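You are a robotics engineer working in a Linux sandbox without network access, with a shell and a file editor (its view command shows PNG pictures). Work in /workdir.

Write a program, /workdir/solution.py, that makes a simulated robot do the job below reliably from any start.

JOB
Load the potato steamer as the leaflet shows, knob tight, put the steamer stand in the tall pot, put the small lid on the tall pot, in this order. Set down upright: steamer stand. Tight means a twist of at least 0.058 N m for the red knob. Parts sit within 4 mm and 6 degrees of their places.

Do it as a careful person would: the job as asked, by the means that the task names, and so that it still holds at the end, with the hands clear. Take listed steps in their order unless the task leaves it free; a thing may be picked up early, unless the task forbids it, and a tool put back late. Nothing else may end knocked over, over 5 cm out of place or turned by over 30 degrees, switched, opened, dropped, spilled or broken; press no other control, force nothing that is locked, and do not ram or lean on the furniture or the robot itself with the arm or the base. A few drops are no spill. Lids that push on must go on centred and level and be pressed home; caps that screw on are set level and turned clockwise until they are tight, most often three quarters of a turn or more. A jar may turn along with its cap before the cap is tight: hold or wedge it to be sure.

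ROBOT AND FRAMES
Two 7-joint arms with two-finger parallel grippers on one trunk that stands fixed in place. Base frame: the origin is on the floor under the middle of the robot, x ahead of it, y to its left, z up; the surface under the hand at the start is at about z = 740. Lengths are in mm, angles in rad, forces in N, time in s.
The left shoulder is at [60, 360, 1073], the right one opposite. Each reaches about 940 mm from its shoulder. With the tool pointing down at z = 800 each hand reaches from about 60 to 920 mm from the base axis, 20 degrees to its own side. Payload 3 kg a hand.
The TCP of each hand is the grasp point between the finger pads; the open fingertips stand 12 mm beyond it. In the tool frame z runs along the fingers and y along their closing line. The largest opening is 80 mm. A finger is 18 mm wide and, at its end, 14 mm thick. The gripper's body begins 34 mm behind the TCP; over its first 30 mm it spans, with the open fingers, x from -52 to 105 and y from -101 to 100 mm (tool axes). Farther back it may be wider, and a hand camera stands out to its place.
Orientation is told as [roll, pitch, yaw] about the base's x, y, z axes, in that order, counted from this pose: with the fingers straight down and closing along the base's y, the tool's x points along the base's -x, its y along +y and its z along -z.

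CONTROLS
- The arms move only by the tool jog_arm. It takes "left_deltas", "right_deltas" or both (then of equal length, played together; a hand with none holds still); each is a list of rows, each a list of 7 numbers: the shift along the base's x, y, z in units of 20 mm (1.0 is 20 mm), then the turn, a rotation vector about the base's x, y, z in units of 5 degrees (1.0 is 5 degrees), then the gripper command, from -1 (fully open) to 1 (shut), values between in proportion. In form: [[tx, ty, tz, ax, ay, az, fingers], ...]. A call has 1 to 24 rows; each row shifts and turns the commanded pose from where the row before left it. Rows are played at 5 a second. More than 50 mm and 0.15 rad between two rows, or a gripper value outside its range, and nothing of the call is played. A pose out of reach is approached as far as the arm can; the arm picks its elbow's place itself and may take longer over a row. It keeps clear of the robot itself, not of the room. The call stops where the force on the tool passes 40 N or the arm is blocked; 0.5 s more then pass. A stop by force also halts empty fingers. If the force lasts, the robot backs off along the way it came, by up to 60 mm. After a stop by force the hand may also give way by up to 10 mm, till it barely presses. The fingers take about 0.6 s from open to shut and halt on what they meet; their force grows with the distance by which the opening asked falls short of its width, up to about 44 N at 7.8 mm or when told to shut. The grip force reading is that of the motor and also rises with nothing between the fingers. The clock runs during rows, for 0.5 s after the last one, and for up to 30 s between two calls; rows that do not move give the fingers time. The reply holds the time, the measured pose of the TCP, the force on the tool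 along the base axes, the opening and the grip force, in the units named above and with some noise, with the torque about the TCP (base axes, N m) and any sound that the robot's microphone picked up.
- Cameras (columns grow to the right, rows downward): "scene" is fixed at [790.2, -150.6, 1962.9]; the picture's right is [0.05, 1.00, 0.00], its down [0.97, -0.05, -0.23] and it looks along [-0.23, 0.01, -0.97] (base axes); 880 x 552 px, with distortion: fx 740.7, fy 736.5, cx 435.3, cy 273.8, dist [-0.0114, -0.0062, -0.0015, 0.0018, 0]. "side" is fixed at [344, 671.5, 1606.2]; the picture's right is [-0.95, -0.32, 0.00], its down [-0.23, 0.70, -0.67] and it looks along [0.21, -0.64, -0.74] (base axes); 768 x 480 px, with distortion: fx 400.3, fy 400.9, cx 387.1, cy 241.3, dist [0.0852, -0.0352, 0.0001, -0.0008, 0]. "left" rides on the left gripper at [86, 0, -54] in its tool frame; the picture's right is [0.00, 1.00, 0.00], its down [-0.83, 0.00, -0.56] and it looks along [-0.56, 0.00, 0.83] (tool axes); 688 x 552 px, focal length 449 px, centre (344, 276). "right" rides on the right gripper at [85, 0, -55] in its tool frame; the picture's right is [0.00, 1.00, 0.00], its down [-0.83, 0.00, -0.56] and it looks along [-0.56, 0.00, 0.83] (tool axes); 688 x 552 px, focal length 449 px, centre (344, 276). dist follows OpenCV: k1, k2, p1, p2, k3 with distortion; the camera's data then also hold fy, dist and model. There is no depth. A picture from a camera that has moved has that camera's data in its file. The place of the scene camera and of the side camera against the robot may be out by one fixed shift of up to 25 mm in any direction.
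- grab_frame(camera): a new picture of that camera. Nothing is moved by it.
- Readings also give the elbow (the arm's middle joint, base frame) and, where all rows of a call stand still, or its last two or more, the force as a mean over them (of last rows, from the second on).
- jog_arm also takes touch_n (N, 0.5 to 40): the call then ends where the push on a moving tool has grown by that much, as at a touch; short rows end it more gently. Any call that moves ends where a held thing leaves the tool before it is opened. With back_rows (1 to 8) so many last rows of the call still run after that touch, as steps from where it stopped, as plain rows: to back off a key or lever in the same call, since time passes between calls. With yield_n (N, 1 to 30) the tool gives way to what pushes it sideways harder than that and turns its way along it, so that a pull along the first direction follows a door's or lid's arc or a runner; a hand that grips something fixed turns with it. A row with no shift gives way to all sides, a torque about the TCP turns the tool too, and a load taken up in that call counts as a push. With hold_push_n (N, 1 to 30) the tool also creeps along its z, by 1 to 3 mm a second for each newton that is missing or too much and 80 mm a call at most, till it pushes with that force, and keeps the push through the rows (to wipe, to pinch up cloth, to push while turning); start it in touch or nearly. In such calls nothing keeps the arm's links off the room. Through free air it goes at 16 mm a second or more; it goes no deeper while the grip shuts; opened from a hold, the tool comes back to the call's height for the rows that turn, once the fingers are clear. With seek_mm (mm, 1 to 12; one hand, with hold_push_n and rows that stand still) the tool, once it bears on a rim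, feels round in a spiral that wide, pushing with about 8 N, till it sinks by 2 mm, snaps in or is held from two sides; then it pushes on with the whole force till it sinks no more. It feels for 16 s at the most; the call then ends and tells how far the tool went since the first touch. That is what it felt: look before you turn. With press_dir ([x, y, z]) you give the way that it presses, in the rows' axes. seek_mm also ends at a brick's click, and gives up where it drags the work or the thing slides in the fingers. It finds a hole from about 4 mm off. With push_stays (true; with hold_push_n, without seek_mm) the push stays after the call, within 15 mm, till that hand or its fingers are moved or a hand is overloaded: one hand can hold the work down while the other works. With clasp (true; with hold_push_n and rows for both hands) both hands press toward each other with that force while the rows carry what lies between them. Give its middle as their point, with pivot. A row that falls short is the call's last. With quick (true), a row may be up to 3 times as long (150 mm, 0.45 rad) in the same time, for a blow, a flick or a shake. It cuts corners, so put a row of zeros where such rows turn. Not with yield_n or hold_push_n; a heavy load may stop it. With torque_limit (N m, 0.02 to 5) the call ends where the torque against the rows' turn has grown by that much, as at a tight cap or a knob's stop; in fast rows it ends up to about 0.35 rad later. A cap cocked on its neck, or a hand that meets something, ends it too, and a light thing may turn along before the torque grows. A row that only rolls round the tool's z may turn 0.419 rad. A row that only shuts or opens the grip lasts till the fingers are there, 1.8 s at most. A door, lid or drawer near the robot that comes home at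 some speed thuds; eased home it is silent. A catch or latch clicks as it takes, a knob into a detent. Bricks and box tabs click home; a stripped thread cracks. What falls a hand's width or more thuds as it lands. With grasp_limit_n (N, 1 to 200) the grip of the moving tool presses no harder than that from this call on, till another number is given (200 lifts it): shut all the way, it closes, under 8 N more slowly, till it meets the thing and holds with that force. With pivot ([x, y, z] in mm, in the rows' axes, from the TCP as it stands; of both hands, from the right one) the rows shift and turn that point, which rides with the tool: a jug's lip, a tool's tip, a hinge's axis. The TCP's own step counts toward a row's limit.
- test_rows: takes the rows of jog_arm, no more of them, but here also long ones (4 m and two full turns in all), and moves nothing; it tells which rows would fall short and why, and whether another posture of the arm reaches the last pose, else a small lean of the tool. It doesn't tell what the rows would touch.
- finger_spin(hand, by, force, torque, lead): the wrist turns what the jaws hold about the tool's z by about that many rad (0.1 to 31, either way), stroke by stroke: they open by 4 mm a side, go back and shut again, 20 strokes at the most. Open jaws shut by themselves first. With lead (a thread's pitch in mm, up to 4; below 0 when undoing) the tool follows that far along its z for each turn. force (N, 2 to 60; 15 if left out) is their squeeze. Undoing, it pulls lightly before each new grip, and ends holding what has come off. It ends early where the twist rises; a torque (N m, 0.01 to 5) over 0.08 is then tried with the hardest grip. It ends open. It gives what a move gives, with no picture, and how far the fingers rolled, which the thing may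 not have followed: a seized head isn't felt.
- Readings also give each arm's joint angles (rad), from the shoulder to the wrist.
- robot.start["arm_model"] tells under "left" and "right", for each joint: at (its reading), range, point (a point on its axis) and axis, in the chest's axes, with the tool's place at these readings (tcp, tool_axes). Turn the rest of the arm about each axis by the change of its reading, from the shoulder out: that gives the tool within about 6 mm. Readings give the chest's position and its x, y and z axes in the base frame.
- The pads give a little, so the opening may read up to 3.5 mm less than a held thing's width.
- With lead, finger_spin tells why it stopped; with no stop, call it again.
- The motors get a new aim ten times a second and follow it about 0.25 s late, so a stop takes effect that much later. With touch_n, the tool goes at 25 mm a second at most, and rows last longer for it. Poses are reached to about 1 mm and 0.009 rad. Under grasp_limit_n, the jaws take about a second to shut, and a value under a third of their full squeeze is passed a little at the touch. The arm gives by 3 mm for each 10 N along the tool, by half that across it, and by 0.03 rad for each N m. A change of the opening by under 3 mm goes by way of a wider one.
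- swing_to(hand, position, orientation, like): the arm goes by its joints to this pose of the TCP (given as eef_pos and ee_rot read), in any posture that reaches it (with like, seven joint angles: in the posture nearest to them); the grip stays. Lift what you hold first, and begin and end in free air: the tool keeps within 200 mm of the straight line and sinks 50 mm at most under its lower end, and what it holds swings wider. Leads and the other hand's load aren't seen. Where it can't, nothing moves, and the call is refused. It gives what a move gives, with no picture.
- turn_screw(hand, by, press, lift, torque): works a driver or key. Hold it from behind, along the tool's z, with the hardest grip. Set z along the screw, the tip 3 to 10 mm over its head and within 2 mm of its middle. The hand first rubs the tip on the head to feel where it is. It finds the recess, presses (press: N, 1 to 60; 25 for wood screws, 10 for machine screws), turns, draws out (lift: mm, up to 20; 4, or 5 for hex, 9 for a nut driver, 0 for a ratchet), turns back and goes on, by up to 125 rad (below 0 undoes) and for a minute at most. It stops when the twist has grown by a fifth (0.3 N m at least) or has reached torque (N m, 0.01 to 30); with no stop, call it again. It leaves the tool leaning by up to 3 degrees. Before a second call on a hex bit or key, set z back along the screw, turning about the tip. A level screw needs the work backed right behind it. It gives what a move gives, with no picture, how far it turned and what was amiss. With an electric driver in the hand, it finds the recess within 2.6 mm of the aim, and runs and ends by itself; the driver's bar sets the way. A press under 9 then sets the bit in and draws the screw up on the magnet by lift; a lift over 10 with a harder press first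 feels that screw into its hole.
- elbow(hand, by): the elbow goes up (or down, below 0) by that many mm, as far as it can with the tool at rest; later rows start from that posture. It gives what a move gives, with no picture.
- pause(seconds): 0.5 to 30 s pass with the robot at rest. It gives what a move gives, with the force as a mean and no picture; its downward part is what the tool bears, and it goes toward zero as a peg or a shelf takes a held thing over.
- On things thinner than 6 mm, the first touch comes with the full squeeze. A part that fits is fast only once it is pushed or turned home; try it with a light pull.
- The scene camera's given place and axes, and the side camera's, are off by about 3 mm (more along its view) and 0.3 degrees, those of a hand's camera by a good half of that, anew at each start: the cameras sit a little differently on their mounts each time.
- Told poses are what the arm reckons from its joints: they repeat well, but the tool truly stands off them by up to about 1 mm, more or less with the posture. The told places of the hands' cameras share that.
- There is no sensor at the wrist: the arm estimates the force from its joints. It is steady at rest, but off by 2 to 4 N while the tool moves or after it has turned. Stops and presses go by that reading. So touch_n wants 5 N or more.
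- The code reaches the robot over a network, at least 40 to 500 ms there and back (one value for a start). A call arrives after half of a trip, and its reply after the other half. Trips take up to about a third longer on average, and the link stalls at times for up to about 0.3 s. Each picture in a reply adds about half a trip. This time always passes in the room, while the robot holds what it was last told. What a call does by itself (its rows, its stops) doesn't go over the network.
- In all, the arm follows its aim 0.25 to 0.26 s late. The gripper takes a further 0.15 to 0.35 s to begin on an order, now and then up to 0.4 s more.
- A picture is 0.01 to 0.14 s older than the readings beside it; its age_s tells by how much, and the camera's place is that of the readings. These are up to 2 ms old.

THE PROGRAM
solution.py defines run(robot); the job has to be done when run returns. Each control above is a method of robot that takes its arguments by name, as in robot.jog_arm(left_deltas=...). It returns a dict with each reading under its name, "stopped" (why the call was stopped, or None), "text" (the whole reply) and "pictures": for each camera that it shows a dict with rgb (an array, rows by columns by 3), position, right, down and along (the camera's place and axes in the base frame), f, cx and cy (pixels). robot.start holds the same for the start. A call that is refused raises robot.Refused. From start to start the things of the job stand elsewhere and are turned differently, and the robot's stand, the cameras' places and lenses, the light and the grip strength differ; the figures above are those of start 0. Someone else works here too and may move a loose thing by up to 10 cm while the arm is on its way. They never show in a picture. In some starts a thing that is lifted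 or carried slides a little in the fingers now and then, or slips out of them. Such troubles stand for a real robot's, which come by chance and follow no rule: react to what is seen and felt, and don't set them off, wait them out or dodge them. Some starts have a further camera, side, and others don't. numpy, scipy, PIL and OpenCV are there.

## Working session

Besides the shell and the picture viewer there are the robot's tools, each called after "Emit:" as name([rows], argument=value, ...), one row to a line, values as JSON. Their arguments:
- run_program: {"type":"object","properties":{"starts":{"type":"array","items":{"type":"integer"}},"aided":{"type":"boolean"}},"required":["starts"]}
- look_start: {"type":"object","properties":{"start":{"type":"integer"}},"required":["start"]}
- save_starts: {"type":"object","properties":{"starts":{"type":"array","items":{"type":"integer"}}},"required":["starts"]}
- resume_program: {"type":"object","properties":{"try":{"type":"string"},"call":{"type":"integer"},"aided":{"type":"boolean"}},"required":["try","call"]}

Start 0 reads:
t: 0.0
left_eef_pos: [532.3, 64.6, 1228.6]
left_ee_rot: [0.0, 0.0, 0.0]
left_wrist_force: [0.0, 0.0, 0.0]
left_wrist_torque: [0.0, 0.0, 0.0]
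left_finger_gap: 80.1
left_grasp_force: 0.0
left_joint angles: [0.459, -0.01, 0.099, 1.677, 0.0, 1.477, 0.559]
left_elbow: [127.1, 317.9, 1389.8]
right_eef_pos: [516.6, -338.4, 1166.8]
right_ee_rot: [-0.002, 0.0, 0.003]
right_wrist_force: [0.0, 0.0, 0.0]
right_wrist_torque: [0.0, 0.0, 0.0]
right_finger_gap: 80.1
right_grasp_force: 0.1
right_joint angles: [0.045, -0.325, 0.002, 2.171, -0.002, 1.295, 0.045]
right_elbow: [37.0, -360.9, 1399.2]
chest position: [0.1, 0.1, 1072.9]
chest axes: [[1.0, 0.0, 0.0], [0.0, 1.0, 0.0], [0.0, 0.0, 1.0]]
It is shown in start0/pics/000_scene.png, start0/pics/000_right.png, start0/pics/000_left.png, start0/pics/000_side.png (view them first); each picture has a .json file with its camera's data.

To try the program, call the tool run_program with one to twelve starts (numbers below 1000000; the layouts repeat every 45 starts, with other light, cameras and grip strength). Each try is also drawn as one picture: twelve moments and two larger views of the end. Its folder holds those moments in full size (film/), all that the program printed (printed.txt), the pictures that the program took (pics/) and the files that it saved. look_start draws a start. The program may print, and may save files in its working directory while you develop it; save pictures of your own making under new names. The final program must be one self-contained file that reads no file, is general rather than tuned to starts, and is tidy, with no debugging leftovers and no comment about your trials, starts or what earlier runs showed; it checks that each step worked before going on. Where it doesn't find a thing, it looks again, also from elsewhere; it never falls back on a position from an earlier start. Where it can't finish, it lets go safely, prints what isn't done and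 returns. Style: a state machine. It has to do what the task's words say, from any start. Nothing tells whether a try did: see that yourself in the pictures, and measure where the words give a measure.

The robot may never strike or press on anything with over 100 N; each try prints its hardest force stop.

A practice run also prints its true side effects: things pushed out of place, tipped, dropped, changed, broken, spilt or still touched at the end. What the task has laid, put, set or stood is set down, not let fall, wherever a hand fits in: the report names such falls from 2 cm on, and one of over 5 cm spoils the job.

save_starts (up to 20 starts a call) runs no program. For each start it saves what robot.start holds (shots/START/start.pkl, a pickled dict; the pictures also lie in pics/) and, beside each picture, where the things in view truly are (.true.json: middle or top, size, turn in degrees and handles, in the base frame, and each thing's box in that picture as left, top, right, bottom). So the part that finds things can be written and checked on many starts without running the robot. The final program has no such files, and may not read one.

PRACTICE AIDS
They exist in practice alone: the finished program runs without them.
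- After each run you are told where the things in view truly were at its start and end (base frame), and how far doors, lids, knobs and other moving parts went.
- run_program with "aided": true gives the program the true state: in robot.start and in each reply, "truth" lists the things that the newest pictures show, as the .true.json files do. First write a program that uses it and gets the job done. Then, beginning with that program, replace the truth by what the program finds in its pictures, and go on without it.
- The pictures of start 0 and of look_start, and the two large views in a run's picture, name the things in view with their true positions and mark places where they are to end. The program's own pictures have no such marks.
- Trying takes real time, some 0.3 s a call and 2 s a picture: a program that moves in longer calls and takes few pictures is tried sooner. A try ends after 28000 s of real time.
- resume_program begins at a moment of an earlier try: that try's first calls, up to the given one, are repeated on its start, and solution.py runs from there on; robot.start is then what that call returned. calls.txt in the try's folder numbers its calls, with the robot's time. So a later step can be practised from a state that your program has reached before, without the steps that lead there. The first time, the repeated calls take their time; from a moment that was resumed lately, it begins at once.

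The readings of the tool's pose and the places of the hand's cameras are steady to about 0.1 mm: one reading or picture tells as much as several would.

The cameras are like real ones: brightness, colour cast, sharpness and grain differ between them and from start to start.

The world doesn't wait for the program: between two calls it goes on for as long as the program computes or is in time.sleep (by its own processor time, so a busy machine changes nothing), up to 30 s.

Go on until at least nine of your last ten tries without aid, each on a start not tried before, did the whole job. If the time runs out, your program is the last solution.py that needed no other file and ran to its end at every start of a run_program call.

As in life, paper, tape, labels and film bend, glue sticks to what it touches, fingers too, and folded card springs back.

```bash
cd /workdir; ls -laR . | head -60; cat start0/pics/*.json; nproc; free -g
```

```text
.:
total 16
drwxr-xr-x  4 agent agent 4096 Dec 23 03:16 .
drwxr-xr-x 22 root  root  4096 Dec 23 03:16 ..
drwxr-xr-x  2 agent agent 4096 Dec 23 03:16 pics
drwxr-xr-x  3 agent agent 4096 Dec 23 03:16 start0

./pics:
total 8
drwxr-xr-x 2 agent agent 4096 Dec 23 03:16 .
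drwxr-xr-x 4 agent agent 4096 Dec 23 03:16 ..

./start0:
total 12
drwxr-xr-x 3 agent agent 4096 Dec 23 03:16 .
drwxr-xr-x 4 agent agent 4096 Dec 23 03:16 ..
drwxr-xr-x 2 agent agent 4096 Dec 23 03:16 pics

./start0/pics:
total 2196
drwxr-xr-x 2 agent agent   4096 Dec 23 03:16 .
drwxr-xr-x 3 agent agent   4096 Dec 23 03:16 ..
-rw-r--r-- 1 agent agent    192 Jan  1  1970 000_left.json
-rw-r--r-- 1 agent agent 453808 Jan  1  1970 000_left.png
-rw-r--r-- 1 agent agent    195 Jan  1  1970 000_right.json
-rw-r--r-- 1 agent agent 457523 Jan  1  1970 000_right.png
-rw-r--r-- 1 agent agent    276 Jan  1  1970 000_scene.json
-rw-r--r-- 1 agent agent 743185 Jan  1  1970 000_scene.png
-rw-r--r-- 1 agent agent    275 Jan  1  1970 000_side.json
-rw-r--r-- 1 agent agent 564494 Jan  1  1970 000_side.png
{"position": [446.5, 64.6, 1282.0], "right": [0.0007, 1.0, 0.0019], "down": [0.8273, -0.0017, 0.5616], "along": [0.5616, 0.0012, -0.8273], "f": 449.4, "cx": 344.0, "cy": 276.0, "age_s": 0.137}{"position": [431.6, -338.4, 1221.9], "right": [-0.0033, 1.0, -0.0011], "down": [0.8277, 0.0034, 0.5611], "along": [0.5611, 0.0009, -0.8277], "f": 449.4, "cx": 344.0, "cy": 276.0, "age_s": 0.137}{"position": [790.2, -150.6, 1962.9], "right": [0.0546, 0.9985, 0.0], "down": [0.9722, -0.0531, -0.2282], "along": [-0.2278, 0.0125, -0.9736], "f": 740.7, "cx": 435.3, "cy": 273.8, "fy": 736.5, "dist": [-0.0114, -0.0062, -0.0015, 0.0018, 0], "model": "radial", "age_s": 0.127}{"position": [344.0, 671.5, 1606.2], "right": [-0.9487, -0.3161, 0.0], "down": [-0.2338, 0.7017, -0.673], "along": [0.2127, -0.6385, -0.7397], "f": 400.3, "cx": 387.1, "cy": 241.3, "fy": 400.9, "dist": [0.0852, -0.0352, 0.0001, -0.0008, 0], "model": "radial", "age_s": 0.123}2
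               total        used        free      shared  buff/cache   available
Mem:               3           0           3           0           0           3
Swap:              0           0           0
```

View /workdir/start0/pics/000_scene.png

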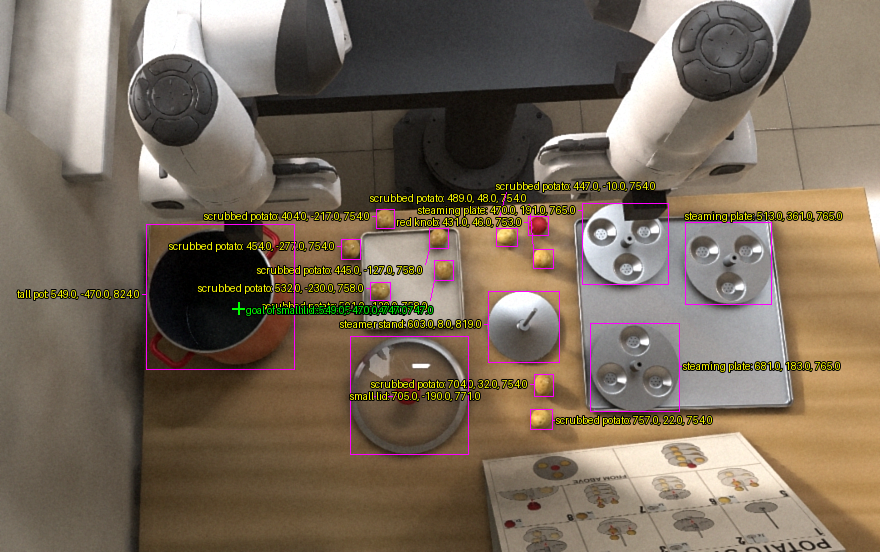

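View /workdir/start0/pics/000_right.png

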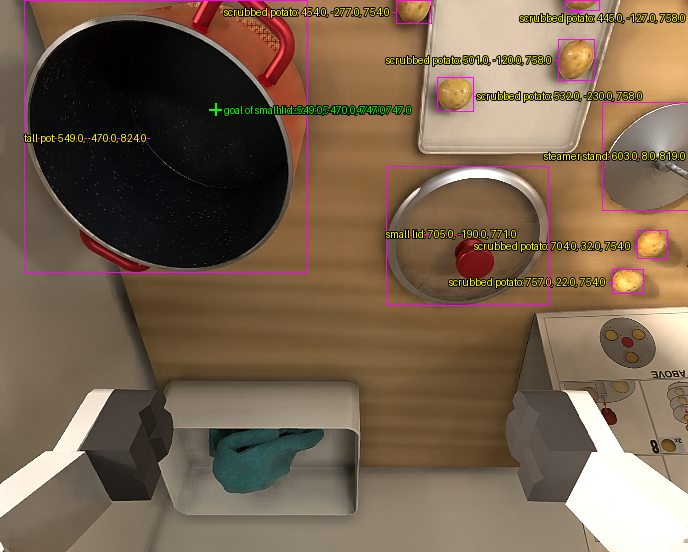

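View /workdir/start0/pics/000_left.png

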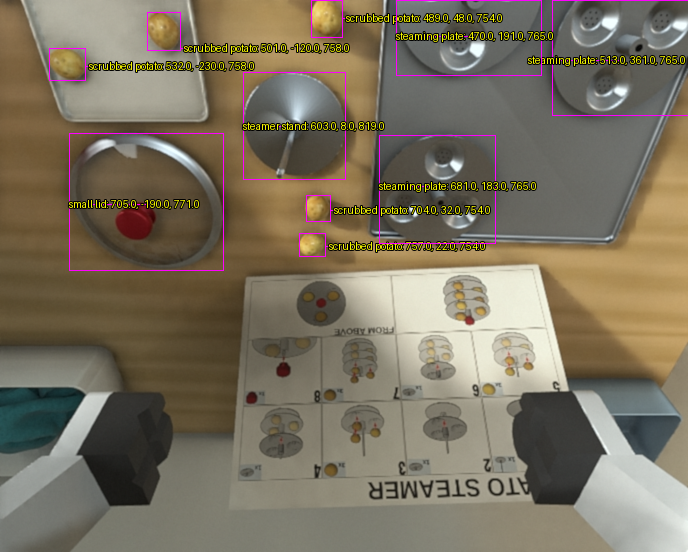

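View /workdir/start0/pics/000_side.png

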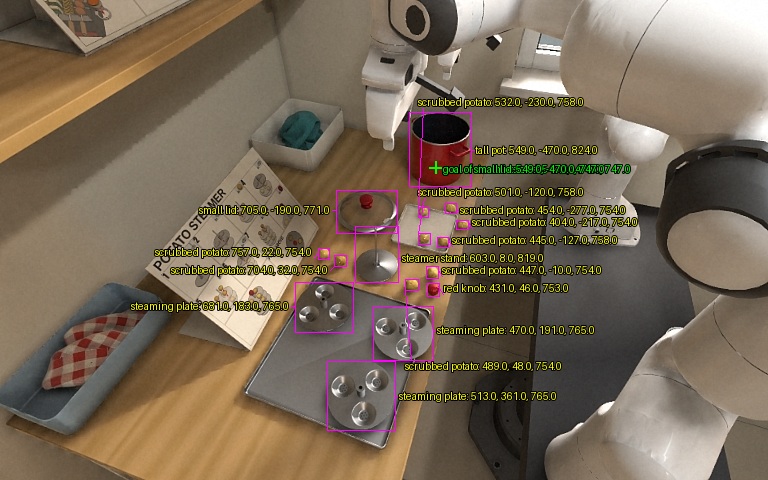

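Emit:
save_starts(starts=[0,1,2,3,4,5,6,7,8,9,10,11,12,13,14,15,16,17,18,19])

```text
shots/0: start.pkl, pics/000_scene.true.json, pics/000_right.true.json, pics/000_left.true.json, pics/000_side.true.json
shots/1: start.pkl, pics/000_scene.true.json, pics/000_right.true.json, pics/000_left.true.json, pics/000_side.true.json
shots/2: start.pkl, pics/000_scene.true.json, pics/000_right.true.json, pics/000_left.true.json, pics/000_side.true.json
shots/3: start.pkl, pics/000_scene.true.json, pics/000_right.true.json, pics/000_left.true.json, pics/000_side.true.json
shots/4: start.pkl, pics/000_scene.true.json, pics/000_right.true.json, pics/000_left.true.json, pics/000_side.true.json
shots/5: start.pkl, pics/000_scene.true.json, pics/000_right.true.json, pics/000_left.true.json, pics/000_side.true.json
shots/6: start.pkl, pics/000_scene.true.json, pics/000_right.true.json, pics/000_left.true.json, pics/000_side.true.json
shots/7: start.pkl, pics/000_scene.true.json, pics/000_right.true.json, pics/000_left.true.json, pics/000_side.true.json
shots/8: start.pkl, pics/000_scene.true.json, pics/000_right.true.json, pics/000_left.true.json, pics/000_side.true.json
shots/9: start.pkl, pics/000_scene.true.json, pics/000_right.true.json, pics/000_left.true.json, pics/000_side.true.json
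shots/10: start.pkl, pics/000_scene.true.json, pics/000_right.true.json, pics/000_left.true.json, pics/000_side.true.json
shots/11: start.pkl, pics/000_scene.true.json, pics/000_right.true.json, pics/000_left.true.json, pics/000_side.true.json
shots/12: start.pkl, pics/000_scene.true.json, pics/000_right.true.json, pics/000_left.true.json, pics/000_side.true.json
shots/13: start.pkl, pics/000_scene.true.json, pics/000_right.true.json, pics/000_left.true.json, pics/000_side.true.json
shots/14: start.pkl, pics/000_scene.true.json, pics/000_right.true.json, pics/000_left.true.json, pics/000_side.true.json
shots/15: start.pkl, pics/000_scene.true.json, pics/000_right.true.json, pics/000_left.true.json, pics/000_side.true.json
shots/16: start.pkl, pics/000_scene.true.json, pics/000_right.true.json, pics/000_left.true.json, pics/000_side.true.json
shots/17: start.pkl, pics/000_scene.true.json, pics/000_right.true.json, pics/000_left.true.json, pics/000_side.true.json
shots/18: start.pkl, pics/000_scene.true.json, pics/000_right.true.json, pics/000_left.true.json, pics/000_side.true.json
shots/19: start.pkl, pics/000_scene.true.json, pics/000_right.true.json, pics/000_left.true.json, pics/000_side.true.json
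```

```bash
cd /workdir; ls -R shots/0 shots/1; cat shots/0/pics/000_scene.true.json; python3 -c "
import pickle
d=pickle.load(open('shots/0/start.pkl','rb'))
for k,v in d.items():
    if k=='pictures':
        for c,p in v.items(): print(c,{a:(b if a!='rgb' else b.shape) for a,b in p.items()})
    else: print(k,':',v)
"; python3 -c "import cv2,scipy,numpy,sys; print(cv2.__version__,scipy.__version__,numpy.__version__,sys.version)"; pip list 2>/dev/null
```

```text
shots/0:
pics
start.pkl

shots/0/pics:
000_left.json
000_left.png
000_left.true.json
000_right.json
000_right.png
000_right.true.json
000_scene.json
000_scene.png
000_scene.true.json
000_side.json
000_side.png
000_side.true.json

shots/1:
pics
start.pkl

shots/1/pics:
000_left.json
000_left.png
000_left.true.json
000_right.json
000_right.png
000_right.true.json
000_scene.json
000_scene.png
000_scene.true.json
000_side.json
000_side.png
000_side.true.json
{"time_s": 0.0, "things": [{"name": "steamer stand", "centre": [603.0, 8.0, 819.0], "size": [120.0, 120.0, 159.0], "yaw": -86.0, "tilt": 0, "foot_top_z": [740.0, 899.0], "handles": [[603.0, 8.0, 866.0]], "box": [488, 291, 559, 362]}, {"name": "steaming plate", "centre": [513.0, 361.0, 765.0], "size": [143.0, 145.0, 42.0], "yaw": -92.0, "tilt": 0, "foot_top_z": [744.0, 786.0], "box": [685, 222, 771, 304]}, {"name": "scrubbed potato", "centre": [489.0, 48.0, 754.0], "size": [34.0, 30.0, 28.0], "yaw": 27.0, "tilt": 0, "foot_top_z": [740.0, 768.0], "box": [533, 249, 553, 268]}, {"name": "scrubbed potato", "centre": [447.0, -10.0, 754.0], "size": [34.0, 30.0, 28.0], "yaw": 105.0, "tilt": 0, "foot_top_z": [740.0, 768.0], "box": [496, 228, 517, 246]}, {"name": "scrubbed potato", "centre": [445.0, -127.0, 758.0], "size": [34.0, 30.0, 28.0], "yaw": 149.0, "tilt": 15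, "foot_top_z": [739.0, 777.0], "box": [429, 228, 448, 248]}, {"name": "steaming plate", "centre": [470.0, 191.0, 765.0], "size": [143.0, 145.0, 42.0], "yaw": -90.0, "tilt": 0, "foot_top_z": [744.0, 786.0], "box": [582, 203, 668, 284]}, {"name": "scrubbed potato", "centre": [757.0, 22.0, 754.0], "size": [34.0, 30.0, 28.0], "yaw": -70.0, "tilt": 0, "foot_top_z": [740.0, 768.0], "box": [530, 409, 552, 429]}, {"name": "scrubbed potato", "centre": [704.0, 32.0, 754.0], "size": [34.0, 30.0, 28.0], "yaw": 179.0, "tilt": 0, "foot_top_z": [740.0, 768.0], "box": [534, 374, 553, 396]}, {"name": "scrubbed potato", "centre": [404.0, -217.0, 754.0], "size": [34.0, 30.0, 28.0], "yaw": 7.0, "tilt": 0, "foot_top_z": [740.0, 768.0], "box": [376, 209, 394, 228]}, {"name": "steaming plate", "centre": [681.0, 183.0, 765.0], "size": [143.0, 145.0, 42.0], "yaw": 83.0, "tilt": 0, "foot_top_z": [744.0, 786.0], "box": [590, 323, 679, 411]}, {"name": "scrubbed potato", "centre": [501.0, -120.0, 758.0], "size": [34.0, 30.0, 28.0], "yaw": -169.0, "tilt": 0, "foot_top_z": [744.0, 772.0], "box": [434, 260, 453, 280]}, {"name": "scrubbed potato", "centre": [454.0, -277.0, 754.0], "size": [34.0, 30.0, 28.0], "yaw": -8.0, "tilt": 0, "foot_top_z": [740.0, 768.0], "box": [341, 239, 360, 259]}, {"name": "scrubbed potato", "centre": [532.0, -230.0, 758.0], "size": [34.0, 30.0, 28.0], "yaw": 83.0, "tilt": 0, "foot_top_z": [744.0, 772.0], "box": [370, 282, 390, 300]}, {"name": "red knob", "centre": [431.0, 46.0, 753.0], "size": [30.0, 30.0, 27.0], "yaw": -175.0, "tilt": 0, "foot_top_z": [740.0, 767.0], "box": [528, 216, 548, 235]}, {"name": "tall pot", "centre": [549.0, -470.0, 824.0], "size": [188.0, 262.0, 168.0], "yaw": -129.0, "tilt": 0, "foot_top_z": [740.0, 908.0], "box": [146, 224, 294, 369]}, {"name":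 "small lid", "centre": [705.0, -190.0, 771.0], "size": [189.0, 189.0, 63.0], "yaw": 1.0, "tilt": 0, "foot_top_z": [740.0, 803.0], "handles": [[705.0, -190.0, 795.0]], "box": [350, 336, 468, 454]}]}stopped : None
text : t: 0.0
left_eef_pos: [532.3, 64.6, 1228.6]
left_ee_rot: [0.0, 0.0, 0.0]
left_wrist_force: [0.0, 0.0, 0.0]
left_wrist_torque: [0.0, 0.0, 0.0]
left_finger_gap: 80.1
left_grasp_force: 0.0
left_joint angles: [0.459, -0.01, 0.099, 1.677, 0.0, 1.477, 0.559]
left_elbow: [127.1, 317.9, 1389.8]
right_eef_pos: [516.6, -338.4, 1166.8]
right_ee_rot: [-0.002, 0.0, 0.003]
right_wrist_force: [0.0, 0.0, 0.0]
right_wrist_torque: [0.0, 0.0, 0.0]
right_finger_gap: 80.1
right_grasp_force: 0.1
right_joint angles: [0.045, -0.325, 0.002, 2.171, -0.002, 1.295, 0.045]
right_elbow: [37.0, -360.9, 1399.2]
chest position: [0.1, 0.1, 1072.9]
chest axes: [[1.0, 0.0, 0.0], [0.0, 1.0, 0.0], [0.0, 0.0, 1.0]]
t : 0.0
left_eef_pos : [532.3, 64.6, 1228.6]
left_ee_rot : [0.0, 0.0, 0.0]
left_wrist_force : [0.0, 0.0, 0.0]
left_wrist_torque : [0.0, 0.0, 0.0]
left_finger_gap : 80.1
left_grasp_force : 0.0
left_joint angles : [0.459, -0.01, 0.099, 1.677, 0.0, 1.477, 0.559]
left_elbow : [127.1, 317.9, 1389.8]
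right_eef_pos : [516.6, -338.4, 1166.8]
right_ee_rot : [-0.002, 0.0, 0.003]
right_wrist_force : [0.0, 0.0, 0.0]
right_wrist_torque : [0.0, 0.0, 0.0]
right_finger_gap : 80.1
right_grasp_force : 0.1
right_joint angles : [0.045, -0.325, 0.002, 2.171, -0.002, 1.295, 0.045]
right_elbow : [37.0, -360.9, 1399.2]
chest position : [0.1, 0.1, 1072.9]
chest axes : [[1.0, 0.0, 0.0], [0.0, 1.0, 0.0], [0.0, 0.0, 1.0]]
scene {'position': array([ 790.2, -150.6, 1962.9]), 'right': array([0.0546, 0.9985, 0.    ]), 'down': array([ 0.9722, -0.0531, -0.2282]), 'along': array([-0.2278,  0.0125, -0.9736]), 'f': 740.7, 'cx': 435.3, 'cy': 273.8, 'fy': 736.5, 'dist': array([-0.0114, -0.0062, -0.0015,  0.0018,  0.    ]), 'model': 'radial', 'age_s': 0.127, 'rgb': (552, 880, 3)}
right {'position': array([ 431.6, -338.4, 1221.9]), 'right': array([-0.0033,  1.    , -0.0011]), 'down': array([0.8277, 0.0034, 0.5611]), 'along': array([ 0.5611,  0.0009, -0.8277]), 'f': 449.4, 'cx': 344.0, 'cy': 276.0, 'age_s': 0.137, 'rgb': (552, 688, 3)}
left {'position': array([ 446.5,   64.6, 1282. ]), 'right': array([7.0e-04, 1.0e+00, 1.9e-03]), 'down': array([ 0.8273, -0.0017,  0.5616]), 'along': array([ 0.5616,  0.0012, -0.8273]), 'f': 449.4, 'cx': 344.0, 'cy': 276.0, 'age_s': 0.137, 'rgb': (552, 688, 3)}
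side {'position': array([ 344. ,  671.5, 1606.2]), 'right': array([-0.9487, -0.3161,  0.    ]), 'down': array([-0.2338,  0.7017, -0.673 ]), 'along': array([ 0.2127, -0.6385, -0.7397]), 'f': 400.3, 'cx': 387.1, 'cy': 241.3, 'fy': 400.9, 'dist': array([ 0.0852, -0.0352,  0.0001, -0.0008,  0.    ]), 'model': 'radial', 'age_s': 0.123, 'rgb': (480, 768, 3)}
arm_model : {'left': {'at': [0.45815, -0.011, 0.10036, 1.67674, 0.00052, 1.47585, 0.55781], 'range': [[-2.86234, 2.86234], [-1.72788, 1.72788], [-2.86234, 2.86234], [0.10472, 3.03687], [-2.86234, 2.86234], [-0.57596, 3.12414], [-3.64774, 2.07694]], 'point': [[60.0, 360.0, 0.0], [60.0, 360.0, 0.0], [56.9, 361.5, 316.0], [126.8, 317.8, 316.9], [457.6, 111.0, 362.6], [457.6, 111.0, 362.6], [532.3, 64.5, 255.6]], 'axis': [[0.0, 0.0, -1.0], [0.4424, 0.8968, 0.0], [0.0099, -0.0049, -0.9999], [0.53, 0.848, 0.0011], [-0.8442, 0.5275, 0.0949], [0.5299, 0.848, 0.0007], [-0.0003, -0.0006, 1.0]], 'slides': [False, False, False, False, False, False, False], 'tcp': [532.3, 64.5, 155.6], 'tool_axes': [[-1.0, 0.0007, -0.0003], [0.0007, 1.0, 0.0006], [0.0003, 0.0006, -1.0]]}, 'right': {'at': [0.04538, -0.3255, 0.00244, 2.17171, -0.00157, 1.29573, 0.04503], 'range': [[-2.86234, 2.86234], [-1.72788, 1.72788], [-2.86234, 2.86234], [0.10472, 3.03687], [-2.86234, 2.86234], [-0.57596, 3.12414], [-3.64774, 2.07694]], 'point': [[60.0, -360.0, 0.0], [60.0, -360.0, 0.0], [-40.9, -364.6, 299.4], [37.1, -360.8, 325.8], [428.7, -342.2, 300.7], [428.7, -342.2, 300.7], [516.5, -338.2, 193.7]], 'axis': [[0.0, 0.0, 1.0], [-0.0453, 0.999, 0.0], [-0.3194, -0.0145, 0.9475], [-0.0476, 0.9989, -0.0008], [0.9612, 0.0456, -0.272], [-0.048, 0.9988, -0.0023], [-0.0003, -0.0023, -1.0]], 'slides': [False, False, False, False, False, False, False], 'tcp': [516.5, -338.4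, 93.7], 'tool_axes': [[-1.0, -0.003, 0.0004], [-0.003, 1.0, -0.0023], [-0.0003, -0.0023, -1.0]]}}
4.12.0 1.16.1 2.3.5 3.13.15 (main, Aug  5 2026, 12:25:43) [GCC 15.3.0]
```

Emit:
save_starts(starts=[20,21,22,23,24,25,26,27,28,29])

```text
shots/20: start.pkl, pics/000_scene.true.json, pics/000_right.true.json, pics/000_left.true.json, pics/000_side.true.json
shots/21: start.pkl, pics/000_scene.true.json, pics/000_right.true.json, pics/000_left.true.json, pics/000_side.true.json
shots/22: start.pkl, pics/000_scene.true.json, pics/000_right.true.json, pics/000_left.true.json, pics/000_side.true.json
shots/23: start.pkl, pics/000_scene.true.json, pics/000_right.true.json, pics/000_left.true.json, pics/000_side.true.json
shots/24: start.pkl, pics/000_scene.true.json, pics/000_right.true.json, pics/000_left.true.json, pics/000_side.true.json
shots/25: start.pkl, pics/000_scene.true.json, pics/000_right.true.json, pics/000_left.true.json, pics/000_side.true.json
shots/26: start.pkl, pics/000_scene.true.json, pics/000_right.true.json, pics/000_left.true.json, pics/000_side.true.json
shots/27: start.pkl, pics/000_scene.true.json, pics/000_right.true.json, pics/000_left.true.json, pics/000_side.true.json
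shots/28: start.pkl, pics/000_scene.true.json, pics/000_right.true.json, pics/000_left.true.json, pics/000_side.true.json
shots/29: start.pkl, pics/000_scene.true.json, pics/000_right.true.json, pics/000_left.true.json, pics/000_side.true.json
```

```bash
cd /workdir; mkdir -p v; cat > lib.py <<'E'
import pickle,json,glob,numpy as np,cv2,os
def load(s): return pickle.load(open(f'/workdir/shots/{s}/start.pkl','rb'))
def truth(s):
    out=[]
    for f in sorted(glob.glob(f'/workdir/shots/{s}/pics/*.true.json')):
        for t in json.load(open(f))['things']:
            if not any(t['name']==o['name'] and t['centre']==o['centre'] for o in out): out.append(t)
    return out
def save(n,im): cv2.imwrite(f'/workdir/v/{n}.png',im[...,::-1] if im.ndim==3 else im)
def grid(ims,nc):
    h=max(i.shape[0] for i in ims);w=max(i.shape[1] for i in ims)
    nr=-(-len(ims)//nc);o=np.zeros((nr*h,nc*w,3),np.uint8)
    for k,i in enumerate(ims):
        if i.ndim==2:i=np.dstack([i]*3)
        o[k//nc*h:k//nc*h+i.shape[0],k%nc*w:k%nc*w+i.shape[1]]=i
    return o
E
python3 -c "
from lib import *
for b in range(5):
    save(f'sc{b}',grid([load(s)['pictures']['scene']['rgb'] for s in range(b*6,b*6+6)],2))
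for s in range(30):
    d=load(s);T=truth(s)
    print(s,list(d['pictures']),d['left_eef_pos'],d['right_eef_pos'],d['chest position'],d['pictures']['scene']['position'], sum(t['name']=='scrubbed potato' for t in T))
    for t in T:
        if t['name']!='scrubbed potato': print('    ',t['name'][:14],[int(a) for a in t['centre']],[int(a) for a in t['size']],t['yaw'],t['tilt'],end=';')
    print(set(tuple(t['size']) for t in T if t['name']=='scrubbed potato'))
im=load(0)['pictures']['left']['rgb'][250:520,220:580][::-1,::-1]
save('leaf',cv2.resize(im,None,fx=4,fy=4,interpolation=cv2.INTER_CUBIC))
"
```

```text
0 ['scene', 'right', 'left', 'side'] [532.3, 64.6, 1228.6] [516.6, -338.4, 1166.8] [0.1, 0.1, 1072.9] [ 790.2 -150.6 1962.9] 9
     steamer stand [603, 8, 819] [120, 120, 159] -86.0 0;     steaming plate [513, 361, 765] [143, 145, 42] -92.0 0;     steaming plate [470, 191, 765] [143, 145, 42] -90.0 0;     steaming plate [681, 183, 765] [143, 145, 42] 83.0 0;     red knob [431, 46, 753] [30, 30, 27] -175.0 0;     tall pot [549, -470, 824] [188, 262, 168] -129.0 0;     small lid [705, -190, 771] [189, 189, 63] 1.0 0;{(34.0, 30.0, 28.0)}
1 ['scene', 'right', 'left', 'side'] [639.6, 276.3, 1142.2] [611.1, -315.6, 1208.5] [0.1, -0.2, 1072.9] [  76.5  -69.7 1869.5] 9
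     steamer stand [591, 64, 819] [120, 120, 159] 17.0 0;     steaming plate [460, 415, 765] [143, 145, 42] -90.0 0;     steaming plate [460, 245, 765] [143, 145, 42] -90.0 0;     steaming plate [620, 415, 765] [143, 145, 42] -90.0 0;     red knob [683, 205, 757] [30, 30, 27] -101.0 0;     tall pot [568, -365, 824] [188, 262, 168] -98.0 0;     small lid [670, -140, 771] [189, 189, 63] -90.0 0;{(34.0, 30.0, 28.0)}
2 ['scene', 'right', 'left', 'side'] [596.6, 197.7, 1208.8] [589.6, -274.1, 1130.5] [-0.0, -0.3, 1073.2] [ -26.1  -68.6 1902.1] 9
     steamer stand [448, 65, 819] [120, 120, 159] -100.0 0;     steaming plate [360, 415, 765] [143, 145, 42] -90.0 0;     steaming plate [324, 254, 765] [143, 145, 42] -90.0 0;     steaming plate [520, 415, 765] [143, 145, 42] -90.0 0;     red knob [254, 381, 753] [30, 30, 27] 54.0 0;     tall pot [434, -429, 824] [188, 262, 168] -146.0 0;     small lid [650, -148, 771] [189, 189, 63] -3.0 0;{(34.0, 30.0, 28.0)}
3 ['scene', 'right', 'left', 'side'] [334.1, 40.5, 1162.5] [480.1, -442.5, 1186.9] [-0.1, -0.1, 1072.9] [ 292.6  -17.2 1927.3] 9
     steamer stand [701, -54, 819] [120, 120, 159] -86.0 0;     steaming plate [589, 306, 765] [143, 145, 42] -88.0 0;     steaming plate [597, 136, 765] [143, 145, 42] -88.0 0;     steaming plate [758, 322, 765] [143, 145, 42] -176.0 0;     red knob [799, 161, 757] [30, 30, 27] -147.0 0;     tall pot [721, -516, 824] [188, 262, 168] -179.0 0;     small lid [820, -240, 771] [189, 189, 63] -90.0 0;{(34.0, 30.0, 28.0)}
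4 ['scene', 'right', 'left', 'side'] [524.0, 257.4, 1190.3] [575.7, -221.6, 1155.2] [0.1, -0.1, 1073.0] [ 259.7 -112.6 1958.1] 9
     steamer stand [653, 48, 819] [120, 120, 159] 5.0 0;     steaming plate [446, 422, 765] [143, 145, 42] -88.0 0;     steaming plate [450, 252, 765] [143, 145, 42] -88.0 0;     steaming plate [605, 426, 765] [143, 145, 42] -88.0 0;     red knob [566, 290, 757] [30, 30, 27] 109.0 0;     tall pot [559, -400, 824] [188, 262, 168] -13.0 0;     small lid [670, -140, 771] [189, 189, 63] -90.0 0;{(34.0, 30.0, 28.0)}
5 ['scene', 'right', 'left', 'side'] [593.7, 218.4, 1157.5] [455.2, -238.9, 1213.3] [0.0, 0.1, 1073.2] [ 331.1  -64.2 1959.4] 9
     steamer stand [695, 60, 819] [120, 120, 159] -90.0 0;     steaming plate [594, 424, 765] [143, 145, 42] -89.0 0;     steaming plate [597, 254, 765] [143, 145, 42] -89.0 0;     steaming plate [761, 387, 765] [143, 145, 42] -178.0 0;     red knob [728, 150, 753] [30, 30, 27] -102.0 0;     tall pot [689, -404, 824] [188, 262, 168] 161.0 0;     small lid [820, -140, 771] [189, 189, 63] -90.0 0;{(34.0, 30.0, 28.0)}
6 ['scene', 'right', 'left', 'side'] [603.1, 192.5, 1229.0] [489.4, -276.9, 1164.7] [0.0, 0.0, 1072.9] [  87.3   16.5 1903.5] 9
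     steamer stand [555, 51, 819] [120, 120, 159] -93.0 0;     steaming plate [460, 415, 765] [143, 145, 42] -90.0 0;     steaming plate [460, 245, 765] [143, 145, 42] -90.0 0;     steaming plate [620, 415, 765] [143, 145, 42] -90.0 0;     red knob [635, 209, 757] [30, 30, 27] 34.0 0;     tall pot [560, -435, 824] [188, 262, 168] 97.0 0;     small lid [692, -156, 771] [189, 189, 63] 8.0 0;{(34.0, 30.0, 28.0)}
7 ['scene', 'right', 'left', 'side'] [652.3, 196.9, 1160.3] [597.8, -325.5, 1178.0] [-0.1, 0.1, 1073.0] [1002.5 -145.9 1874.9] 9
     steamer stand [736, 26, 819] [120, 120, 159] -79.0 0;     steaming plate [610, 365, 765] [143, 145, 42] -90.0 0;     steaming plate [610, 195, 765] [143, 145, 42] -90.0 0;     steaming plate [770, 365, 765] [143, 145, 42] -90.0 0;     red knob [744, 152, 757] [30, 30, 27] -17.0 0;     tall pot [641, -457, 824] [188, 262, 168] -2.0 0;     small lid [820, -190, 771] [189, 189, 63] -90.0 0;{(34.0, 30.0, 28.0)}
8 ['scene', 'right', 'left', 'side'] [639.3, 273.2, 1223.8] [567.4, -237.0, 1220.5] [-0.1, -0.1, 1073.0] [ 857.6 -136.2 1970.5] 9
     steamer stand [645, 60, 819] [120, 120, 159] -90.0 0;     steaming plate [559, 403, 765] [143, 145, 42] -92.0 0;     steaming plate [552, 233, 765] [143, 145, 42] -92.0 0;     steaming plate [720, 428, 765] [143, 145, 42] 177.0 0;     red knob [751, 230, 757] [30, 30, 27] -155.0 0;     tall pot [698, -431, 824] [188, 262, 168] 105.0 0;     small lid [814, -141, 771] [189, 189, 63] 89.0 0;{(34.0, 30.0, 28.0)}
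9 ['scene', 'right', 'left', 'side'] [332.6, 44.3, 1142.3] [594.0, -337.9, 1153.0] [0.1, 0.1, 1073.0] [ 533.6  156.  2001.4] 9
     steamer stand [448, 43, 819] [120, 120, 159] -91.0 0;     steaming plate [425, 526, 763] [143, 145, 42] 37.0 4;     steaming plate [364, 255, 765] [143, 145, 42] -91.0 0;     steaming plate [527, 325, 765] [143, 145, 42] -1.0 0;     red knob [603, 50, 753] [30, 30, 27] -108.0 0;     tall pot [451, -390, 824] [188, 262, 168] -97.0 0;     small lid [570, -140, 771] [189, 189, 63] -90.0 0;{(34.0, 30.0, 28.0)}
10 ['scene', 'right', 'left', 'side'] [474.9, 228.6, 1232.5] [587.9, -244.7, 1194.5] [-0.1, 0.0, 1072.9] [ 183.7 -169.8 1937. ] 9
     steamer stand [496, 46, 819] [120, 120, 159] 77.0 0;     steaming plate [545, 420, 765] [143, 145, 42] -87.0 0;     steaming plate [656, 255, 765] [143, 145, 42] 102.0 0;     steaming plate [705, 429, 765] [143, 145, 42] -87.0 0;     red knob [784, 17, 753] [30, 30, 27] 145.0 0;     tall pot [658, -415, 824] [188, 262, 168] -62.0 0;     small lid [770, -140, 771] [189, 189, 63] -90.0 0;{(34.0, 30.0, 28.0)}
11 ['scene', 'right', 'left', 'side'] [562.9, 166.3, 1192.3] [614.9, -287.6, 1140.0] [-0.1, 0.0, 1073.1] [ 883.7  -20.4 1924.2] 9
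     steamer stand [589, 89, 819] [120, 120, 159] -178.0 0;     steaming plate [542, 428, 765] [143, 145, 42] -90.0 0;     steaming plate [542, 258, 765] [143, 145, 42] -90.0 0;     steaming plate [702, 428, 765] [143, 145, 42] -90.0 0;     red knob [743, 247, 757] [30, 30, 27] 88.0 0;     tall pot [641, -450, 824] [188, 262, 168] -96.0 0;     small lid [770, -140, 771] [189, 189, 63] -90.0 0;{(34.0, 30.0, 28.0)}
12 ['scene', 'right', 'left', 'side'] [660.0, 230.6, 1146.0] [514.5, -287.5, 1207.2] [0.0, -0.0, 1073.0] [  88.  -231.7 1936.6] 9
     steamer stand [553, 61, 819] [120, 120, 159] -90.0 0;     steaming plate [455, 445, 765] [143, 145, 42] -93.0 0;     steaming plate [456, 255, 765] [143, 145, 42] 101.0 0;     steaming plate [615, 437, 765] [143, 145, 42] -93.0 0;     red knob [432, 82, 753] [30, 30, 27] -63.0 0;     tall pot [586, -425, 824] [188, 262, 168] -163.0 0;     small lid [688, -141, 771] [189, 189, 63] -91.0 0;{(34.0, 30.0, 28.0)}
13 ['scene', 'right', 'left', 'side'] [523.8, 126.6, 1170.7] [476.2, -252.0, 1148.8] [-0.0, -0.1, 1073.2] [ 554.7 -156.1 1980.6] 9
     steamer stand [544, 65, 819] [120, 120, 159] -92.0 0;     steaming plate [454, 424, 765] [143, 145, 42] -94.0 0;     steaming plate [442, 254, 765] [143, 145, 42] -94.0 0;     steaming plate [613, 413, 765] [143, 145, 42] -94.0 0;     red knob [704, -7, 753] [30, 30, 27] 147.0 0;     tall pot [525, -421, 824] [188, 262, 168] -29.0 0;     small lid [670, -140, 771] [189, 189, 63] -90.0 0;{(34.0, 30.0, 28.0)}
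14 ['scene', 'right', 'left', 'side'] [623.7, 163.8, 1177.3] [539.2, -228.7, 1217.8] [0.1, 0.0, 1073.1] [  75.8 -115.5 1914.6] 9
     steamer stand [565, 87, 819] [120, 120, 159] -91.0 0;     steaming plate [476, 452, 765] [143, 145, 42] -94.0 0;     steaming plate [503, 259, 765] [143, 145, 42] -17.0 0;     steaming plate [635, 441, 765] [143, 145, 42] -94.0 0;     red knob [683, 4, 753] [30, 30, 27] -169.0 0;     tall pot [558, -404, 824] [188, 262, 168] -87.0 0;     small lid [670, -140, 771] [189, 189, 63] -90.0 0;{(34.0, 30.0, 28.0)}
15 ['scene', 'right', 'left', 'side'] [612.2, 168.9, 1227.7] [584.8, -268.8, 1142.0] [-0.0, -0.0, 1073.0] [ 623.4  -91.2 1997.4] 9
     steamer stand [646, 47, 819] [120, 120, 159] -97.0 0;     steaming plate [552, 420, 765] [143, 145, 42] -87.0 0;     steaming plate [642, 230, 765] [143, 145, 42] -2.0 0;     steaming plate [712, 428, 765] [143, 145, 42] -87.0 0;     red knob [542, 108, 753] [30, 30, 27] -153.0 0;     tall pot [647, -399, 824] [188, 262, 168] 59.0 0;     small lid [770, -140, 771] [189, 189, 63] -90.0 0;{(34.0, 30.0, 28.0)}
16 ['scene', 'right', 'left', 'side'] [658.1, 191.8, 1166.2] [587.0, -316.9, 1149.2] [-0.1, -0.0, 1073.1] [ 245.5 -156.8 1964.7] 9
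     steamer stand [587, -2, 819] [120, 120, 159] -92.0 0;     steaming plate [482, 370, 765] [143, 145, 42] -84.0 0;     steaming plate [500, 194, 765] [143, 145, 42] -90.0 0;     steaming plate [663, 430, 765] [143, 145, 42] -97.0 0;     red knob [673, 122, 757] [30, 30, 27] -85.0 0;     tall pot [618, -474, 824] [188, 262, 168] 169.0 0;     small lid [720, -190, 771] [189, 189, 63] -90.0 0;{(34.0, 30.0, 28.0)}
17 ['scene', 'right', 'left', 'side'] [472.5, 109.4, 1232.5] [450.9, -323.4, 1153.5] [0.1, 0.1, 1072.9] [ 824.9 -250.3 1954.9] 9
     steamer stand [575, 0, 819] [120, 120, 159] -84.0 0;     steaming plate [513, 374, 765] [143, 145, 42] -94.0 0;     steaming plate [501, 204, 765] [143, 145, 42] -94.0 0;     steaming plate [672, 362, 765] [143, 145, 42] -94.0 0;     red knob [633, 220, 757] [30, 30, 27] -46.0 0;     tall pot [592, -470, 824] [188, 262, 168] 3.0 0;     small lid [738, -194, 771] [189, 189, 63] -88.0 0;{(34.0, 30.0, 28.0)}
18 ['scene', 'right', 'left', 'side'] [334.1, 35.2, 1132.7] [504.4, -353.8, 1180.0] [0.2, -0.1, 1072.9] [ 648.  -109.2 1966.3] 9
     steamer stand [545, 10, 819] [120, 120, 159] -90.0 0;     steaming plate [463, 376, 765] [143, 145, 42] -91.0 0;     steaming plate [460, 206, 765] [143, 145, 42] -91.0 0;     steaming plate [638, 314, 765] [143, 145, 42] 93.0 0;     red knob [689, 18, 753] [30, 30, 27] -30.0 0;     tall pot [531, -469, 824] [188, 262, 168] 19.0 0;     small lid [670, -190, 771] [189, 189, 63] -90.0 0;{(34.0, 30.0, 28.0)}
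19 ['scene', 'right', 'left', 'side'] [640.4, 173.1, 1233.8] [466.6, -259.7, 1158.7] [0.1, -0.0, 1073.1] [ 919.5  -80.7 1928. ] 9
     steamer stand [671, 7, 819] [120, 120, 159] -77.0 0;     steaming plate [560, 365, 765] [143, 145, 42] -90.0 0;     steaming plate [560, 195, 765] [143, 145, 42] -90.0 0;     steaming plate [738, 319, 765] [143, 145, 42] 94.0 0;     red knob [680, 173, 757] [30, 30, 27] -62.0 0;     tall pot [667, -435, 824] [188, 262, 168] -69.0 0;     small lid [770, -190, 771] [189, 189, 63] -90.0 0;{(34.0, 30.0, 28.0)}
20 ['scene', 'right', 'left', 'side'] [505.5, 161.8, 1173.9] [457.5, -250.3, 1217.9] [-0.1, 0.1, 1072.9] [ 647.2 -233.6 1941.9] 9
     steamer stand [671, 52, 819] [120, 120, 159] -85.0 0;     steaming plate [540, 417, 766] [143, 145, 42] -10.0 1;     steaming plate [569, 228, 765] [143, 145, 42] -86.0 0;     steaming plate [740, 373, 766] [143, 145, 42] -76.0 1;     red knob [773, 11, 753] [30, 30, 27] 106.0 0;     tall pot [608, -395, 824] [188, 262, 168] -7.0 0;     small lid [770, -140, 771] [189, 189, 63] -90.0 0;{(34.0, 30.0, 28.0)}
21 ['scene', 'right', 'left', 'side'] [570.8, 144.3, 1130.9] [445.2, -299.6, 1220.7] [-0.1, -0.0, 1073.1] [ 839.7  -54.9 2289.7] 9
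     steamer stand [553, 62, 819] [120, 120, 159] -91.0 0;     steaming plate [469, 423, 765] [143, 145, 42] -97.0 0;     steaming plate [561, 230, 765] [143, 145, 42] -3.0 0;     steaming plate [627, 404, 765] [143, 145, 42] -97.0 0;     red knob [668, 208, 757] [30, 30, 27] 69.0 0;     tall pot [507, -426, 824] [188, 262, 168] 72.0 0;     small lid [670, -140, 771] [189, 189, 63] -90.0 0;{(34.0, 30.0, 28.0)}
22 ['scene', 'right', 'left', 'side'] [594.8, 198.0, 1175.4] [478.5, -323.2, 1174.4] [0.0, 0.0, 1073.1] [ 817.5 -225.1 1986.1] 9
     steamer stand [658, 24, 819] [120, 120, 159] -84.0 0;     steaming plate [539, 399, 765] [143, 145, 42] 35.0 1;     steaming plate [567, 203, 765] [143, 145, 42] -92.0 0;     steaming plate [733, 367, 765] [143, 145, 42] -92.0 0;     red knob [714, 151, 757] [30, 30, 27] 7.0 0;     tall pot [698, -458, 824] [188, 262, 168] 42.0 0;     small lid [770, -190, 771] [189, 189, 63] -90.0 0;{(34.0, 30.0, 28.0)}
23 ['scene', 'right', 'left', 'side'] [615.5, 192.1, 1167.3] [533.9, -257.6, 1219.3] [0.1, -0.0, 1072.9] [ 260.6   97.2 2304.4] 9
     steamer stand [678, 64, 819] [120, 120, 159] 87.0 0;     steaming plate [508, 424, 765] [143, 145, 42] -89.0 0;     steaming plate [511, 254, 765] [143, 145, 42] -89.0 0;     steaming plate [687, 399, 765] [143, 145, 42] -8.0 0;     red knob [497, 123, 753] [30, 30, 27] 165.0 0;     tall pot [589, -418, 824] [188, 262, 168] 177.0 0;     small lid [727, -143, 771] [189, 189, 63] -90.0 0;{(34.0, 30.0, 28.0)}
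24 ['scene', 'right', 'left', 'side'] [575.7, 84.6, 1211.2] [515.8, -306.6, 1218.6] [-0.1, 0.0, 1072.8] [ 1.300e+00 -1.380e+01  1.894e+03] 9
     steamer stand [495, 24, 819] [120, 120, 159] -90.0 0;     steaming plate [390, 375, 765] [143, 145, 42] -90.0 0;     steaming plate [391, 205, 765] [143, 145, 42] -90.0 0;     steaming plate [550, 376, 765] [143, 145, 42] -90.0 0;     red knob [591, 38, 753] [30, 30, 27] -58.0 0;     tall pot [520, -435, 824] [188, 262, 168] -178.0 0;     small lid [620, -190, 771] [189, 189, 63] -90.0 0;{(34.0, 30.0, 28.0)}
25 ['scene', 'right', 'left', 'side'] [616.5, 153.4, 1236.2] [545.5, -266.9, 1223.3] [0.1, 0.1, 1073.0] [ 927.4  106.7 2306.7] 9
     steamer stand [695, 60, 819] [120, 120, 159] -90.0 0;     steaming plate [584, 432, 765] [143, 145, 42] 1.0 0;     steaming plate [610, 245, 765] [143, 145, 42] -90.0 0;     steaming plate [776, 310, 765] [143, 145, 42] -1.0 0;     red knob [504, 305, 753] [30, 30, 27] 177.0 0;     tall pot [673, -399, 824] [188, 262, 168] 61.0 0;     small lid [820, -140, 771] [189, 189, 63] -90.0 0;{(34.0, 30.0, 28.0)}
26 ['scene', 'right', 'left', 'side'] [508.8, 117.5, 1230.6] [543.8, -233.8, 1191.5] [-0.1, 0.0, 1073.2] [ 820.7 -215.6 1867.3] 9
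     steamer stand [645, 60, 819] [120, 120, 159] -90.0 0;     steaming plate [547, 422, 765] [143, 145, 42] -90.0 0;     steaming plate [597, 238, 765] [143, 145, 42] 114.0 0;     steaming plate [707, 423, 765] [143, 145, 42] -90.0 0;     red knob [747, 125, 753] [30, 30, 27] 122.0 0;     tall pot [633, -346, 824] [188, 262, 168] -89.0 0;     small lid [770, -140, 771] [189, 189, 63] -90.0 0;{(34.0, 30.0, 28.0)}
27 ['scene', 'right', 'left', 'side'] [639.4, 181.4, 1227.0] [434.1, -281.6, 1186.4] [-0.0, -0.0, 1073.1] [ 758.6  -66.1 2012.2] 9
     steamer stand [760, 66, 819] [120, 120, 159] -130.0 0;     steaming plate [611, 429, 765] [143, 145, 42] -92.0 0;     steaming plate [607, 259, 765] [143, 145, 42] -92.0 0;     steaming plate [771, 425, 765] [143, 145, 42] -92.0 0;     red knob [533, 115, 753] [30, 30, 27] -173.0 0;     tall pot [760, -413, 824] [188, 262, 168] -169.0 0;     small lid [820, -140, 771] [189, 189, 63] -90.0 0;{(34.0, 30.0, 28.0)}
28 ['scene', 'right', 'left', 'side'] [648.8, 256.5, 1239.0] [480.5, -250.0, 1216.0] [0.1, 0.1, 1073.0] [ 196.3  -26.4 1987.7] 9
     steamer stand [546, 65, 819] [120, 120, 159] -87.0 0;     steaming plate [442, 479, 765] [143, 145, 42] 9.0 0;     steaming plate [460, 245, 765] [143, 145, 42] -90.0 0;     steaming plate [620, 378, 765] [143, 145, 42] -2.0 0;     red knob [618, 192, 757] [30, 30, 27] -128.0 0;     tall pot [571, -407, 824] [188, 262, 168] 120.0 0;     small lid [678, -144, 771] [189, 189, 63] -90.0 0;{(34.0, 30.0, 28.0)}
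29 ['scene', 'right', 'left', 'side'] [572.4, 173.8, 1179.0] [545.5, -356.0, 1188.8] [-0.2, -0.0, 1073.1] [ 845.6 -254.5 1928.8] 9
     steamer stand [689, -19, 819] [120, 120, 159] -90.0 0;     steaming plate [572, 342, 765] [143, 145, 42] -104.0 0;     steaming plate [656, 149, 765] [143, 145, 42] 2.0 0;     steaming plate [762, 338, 765] [143, 145, 42] -90.0 0;     red knob [834, 223, 757] [30, 30, 27] 134.0 0;     tall pot [685, -493, 824] [188, 262, 168] -82.0 0;     small lid [820, -240, 771] [189, 189, 63] -90.0 0;{(34.0, 30.0, 28.0)}
```

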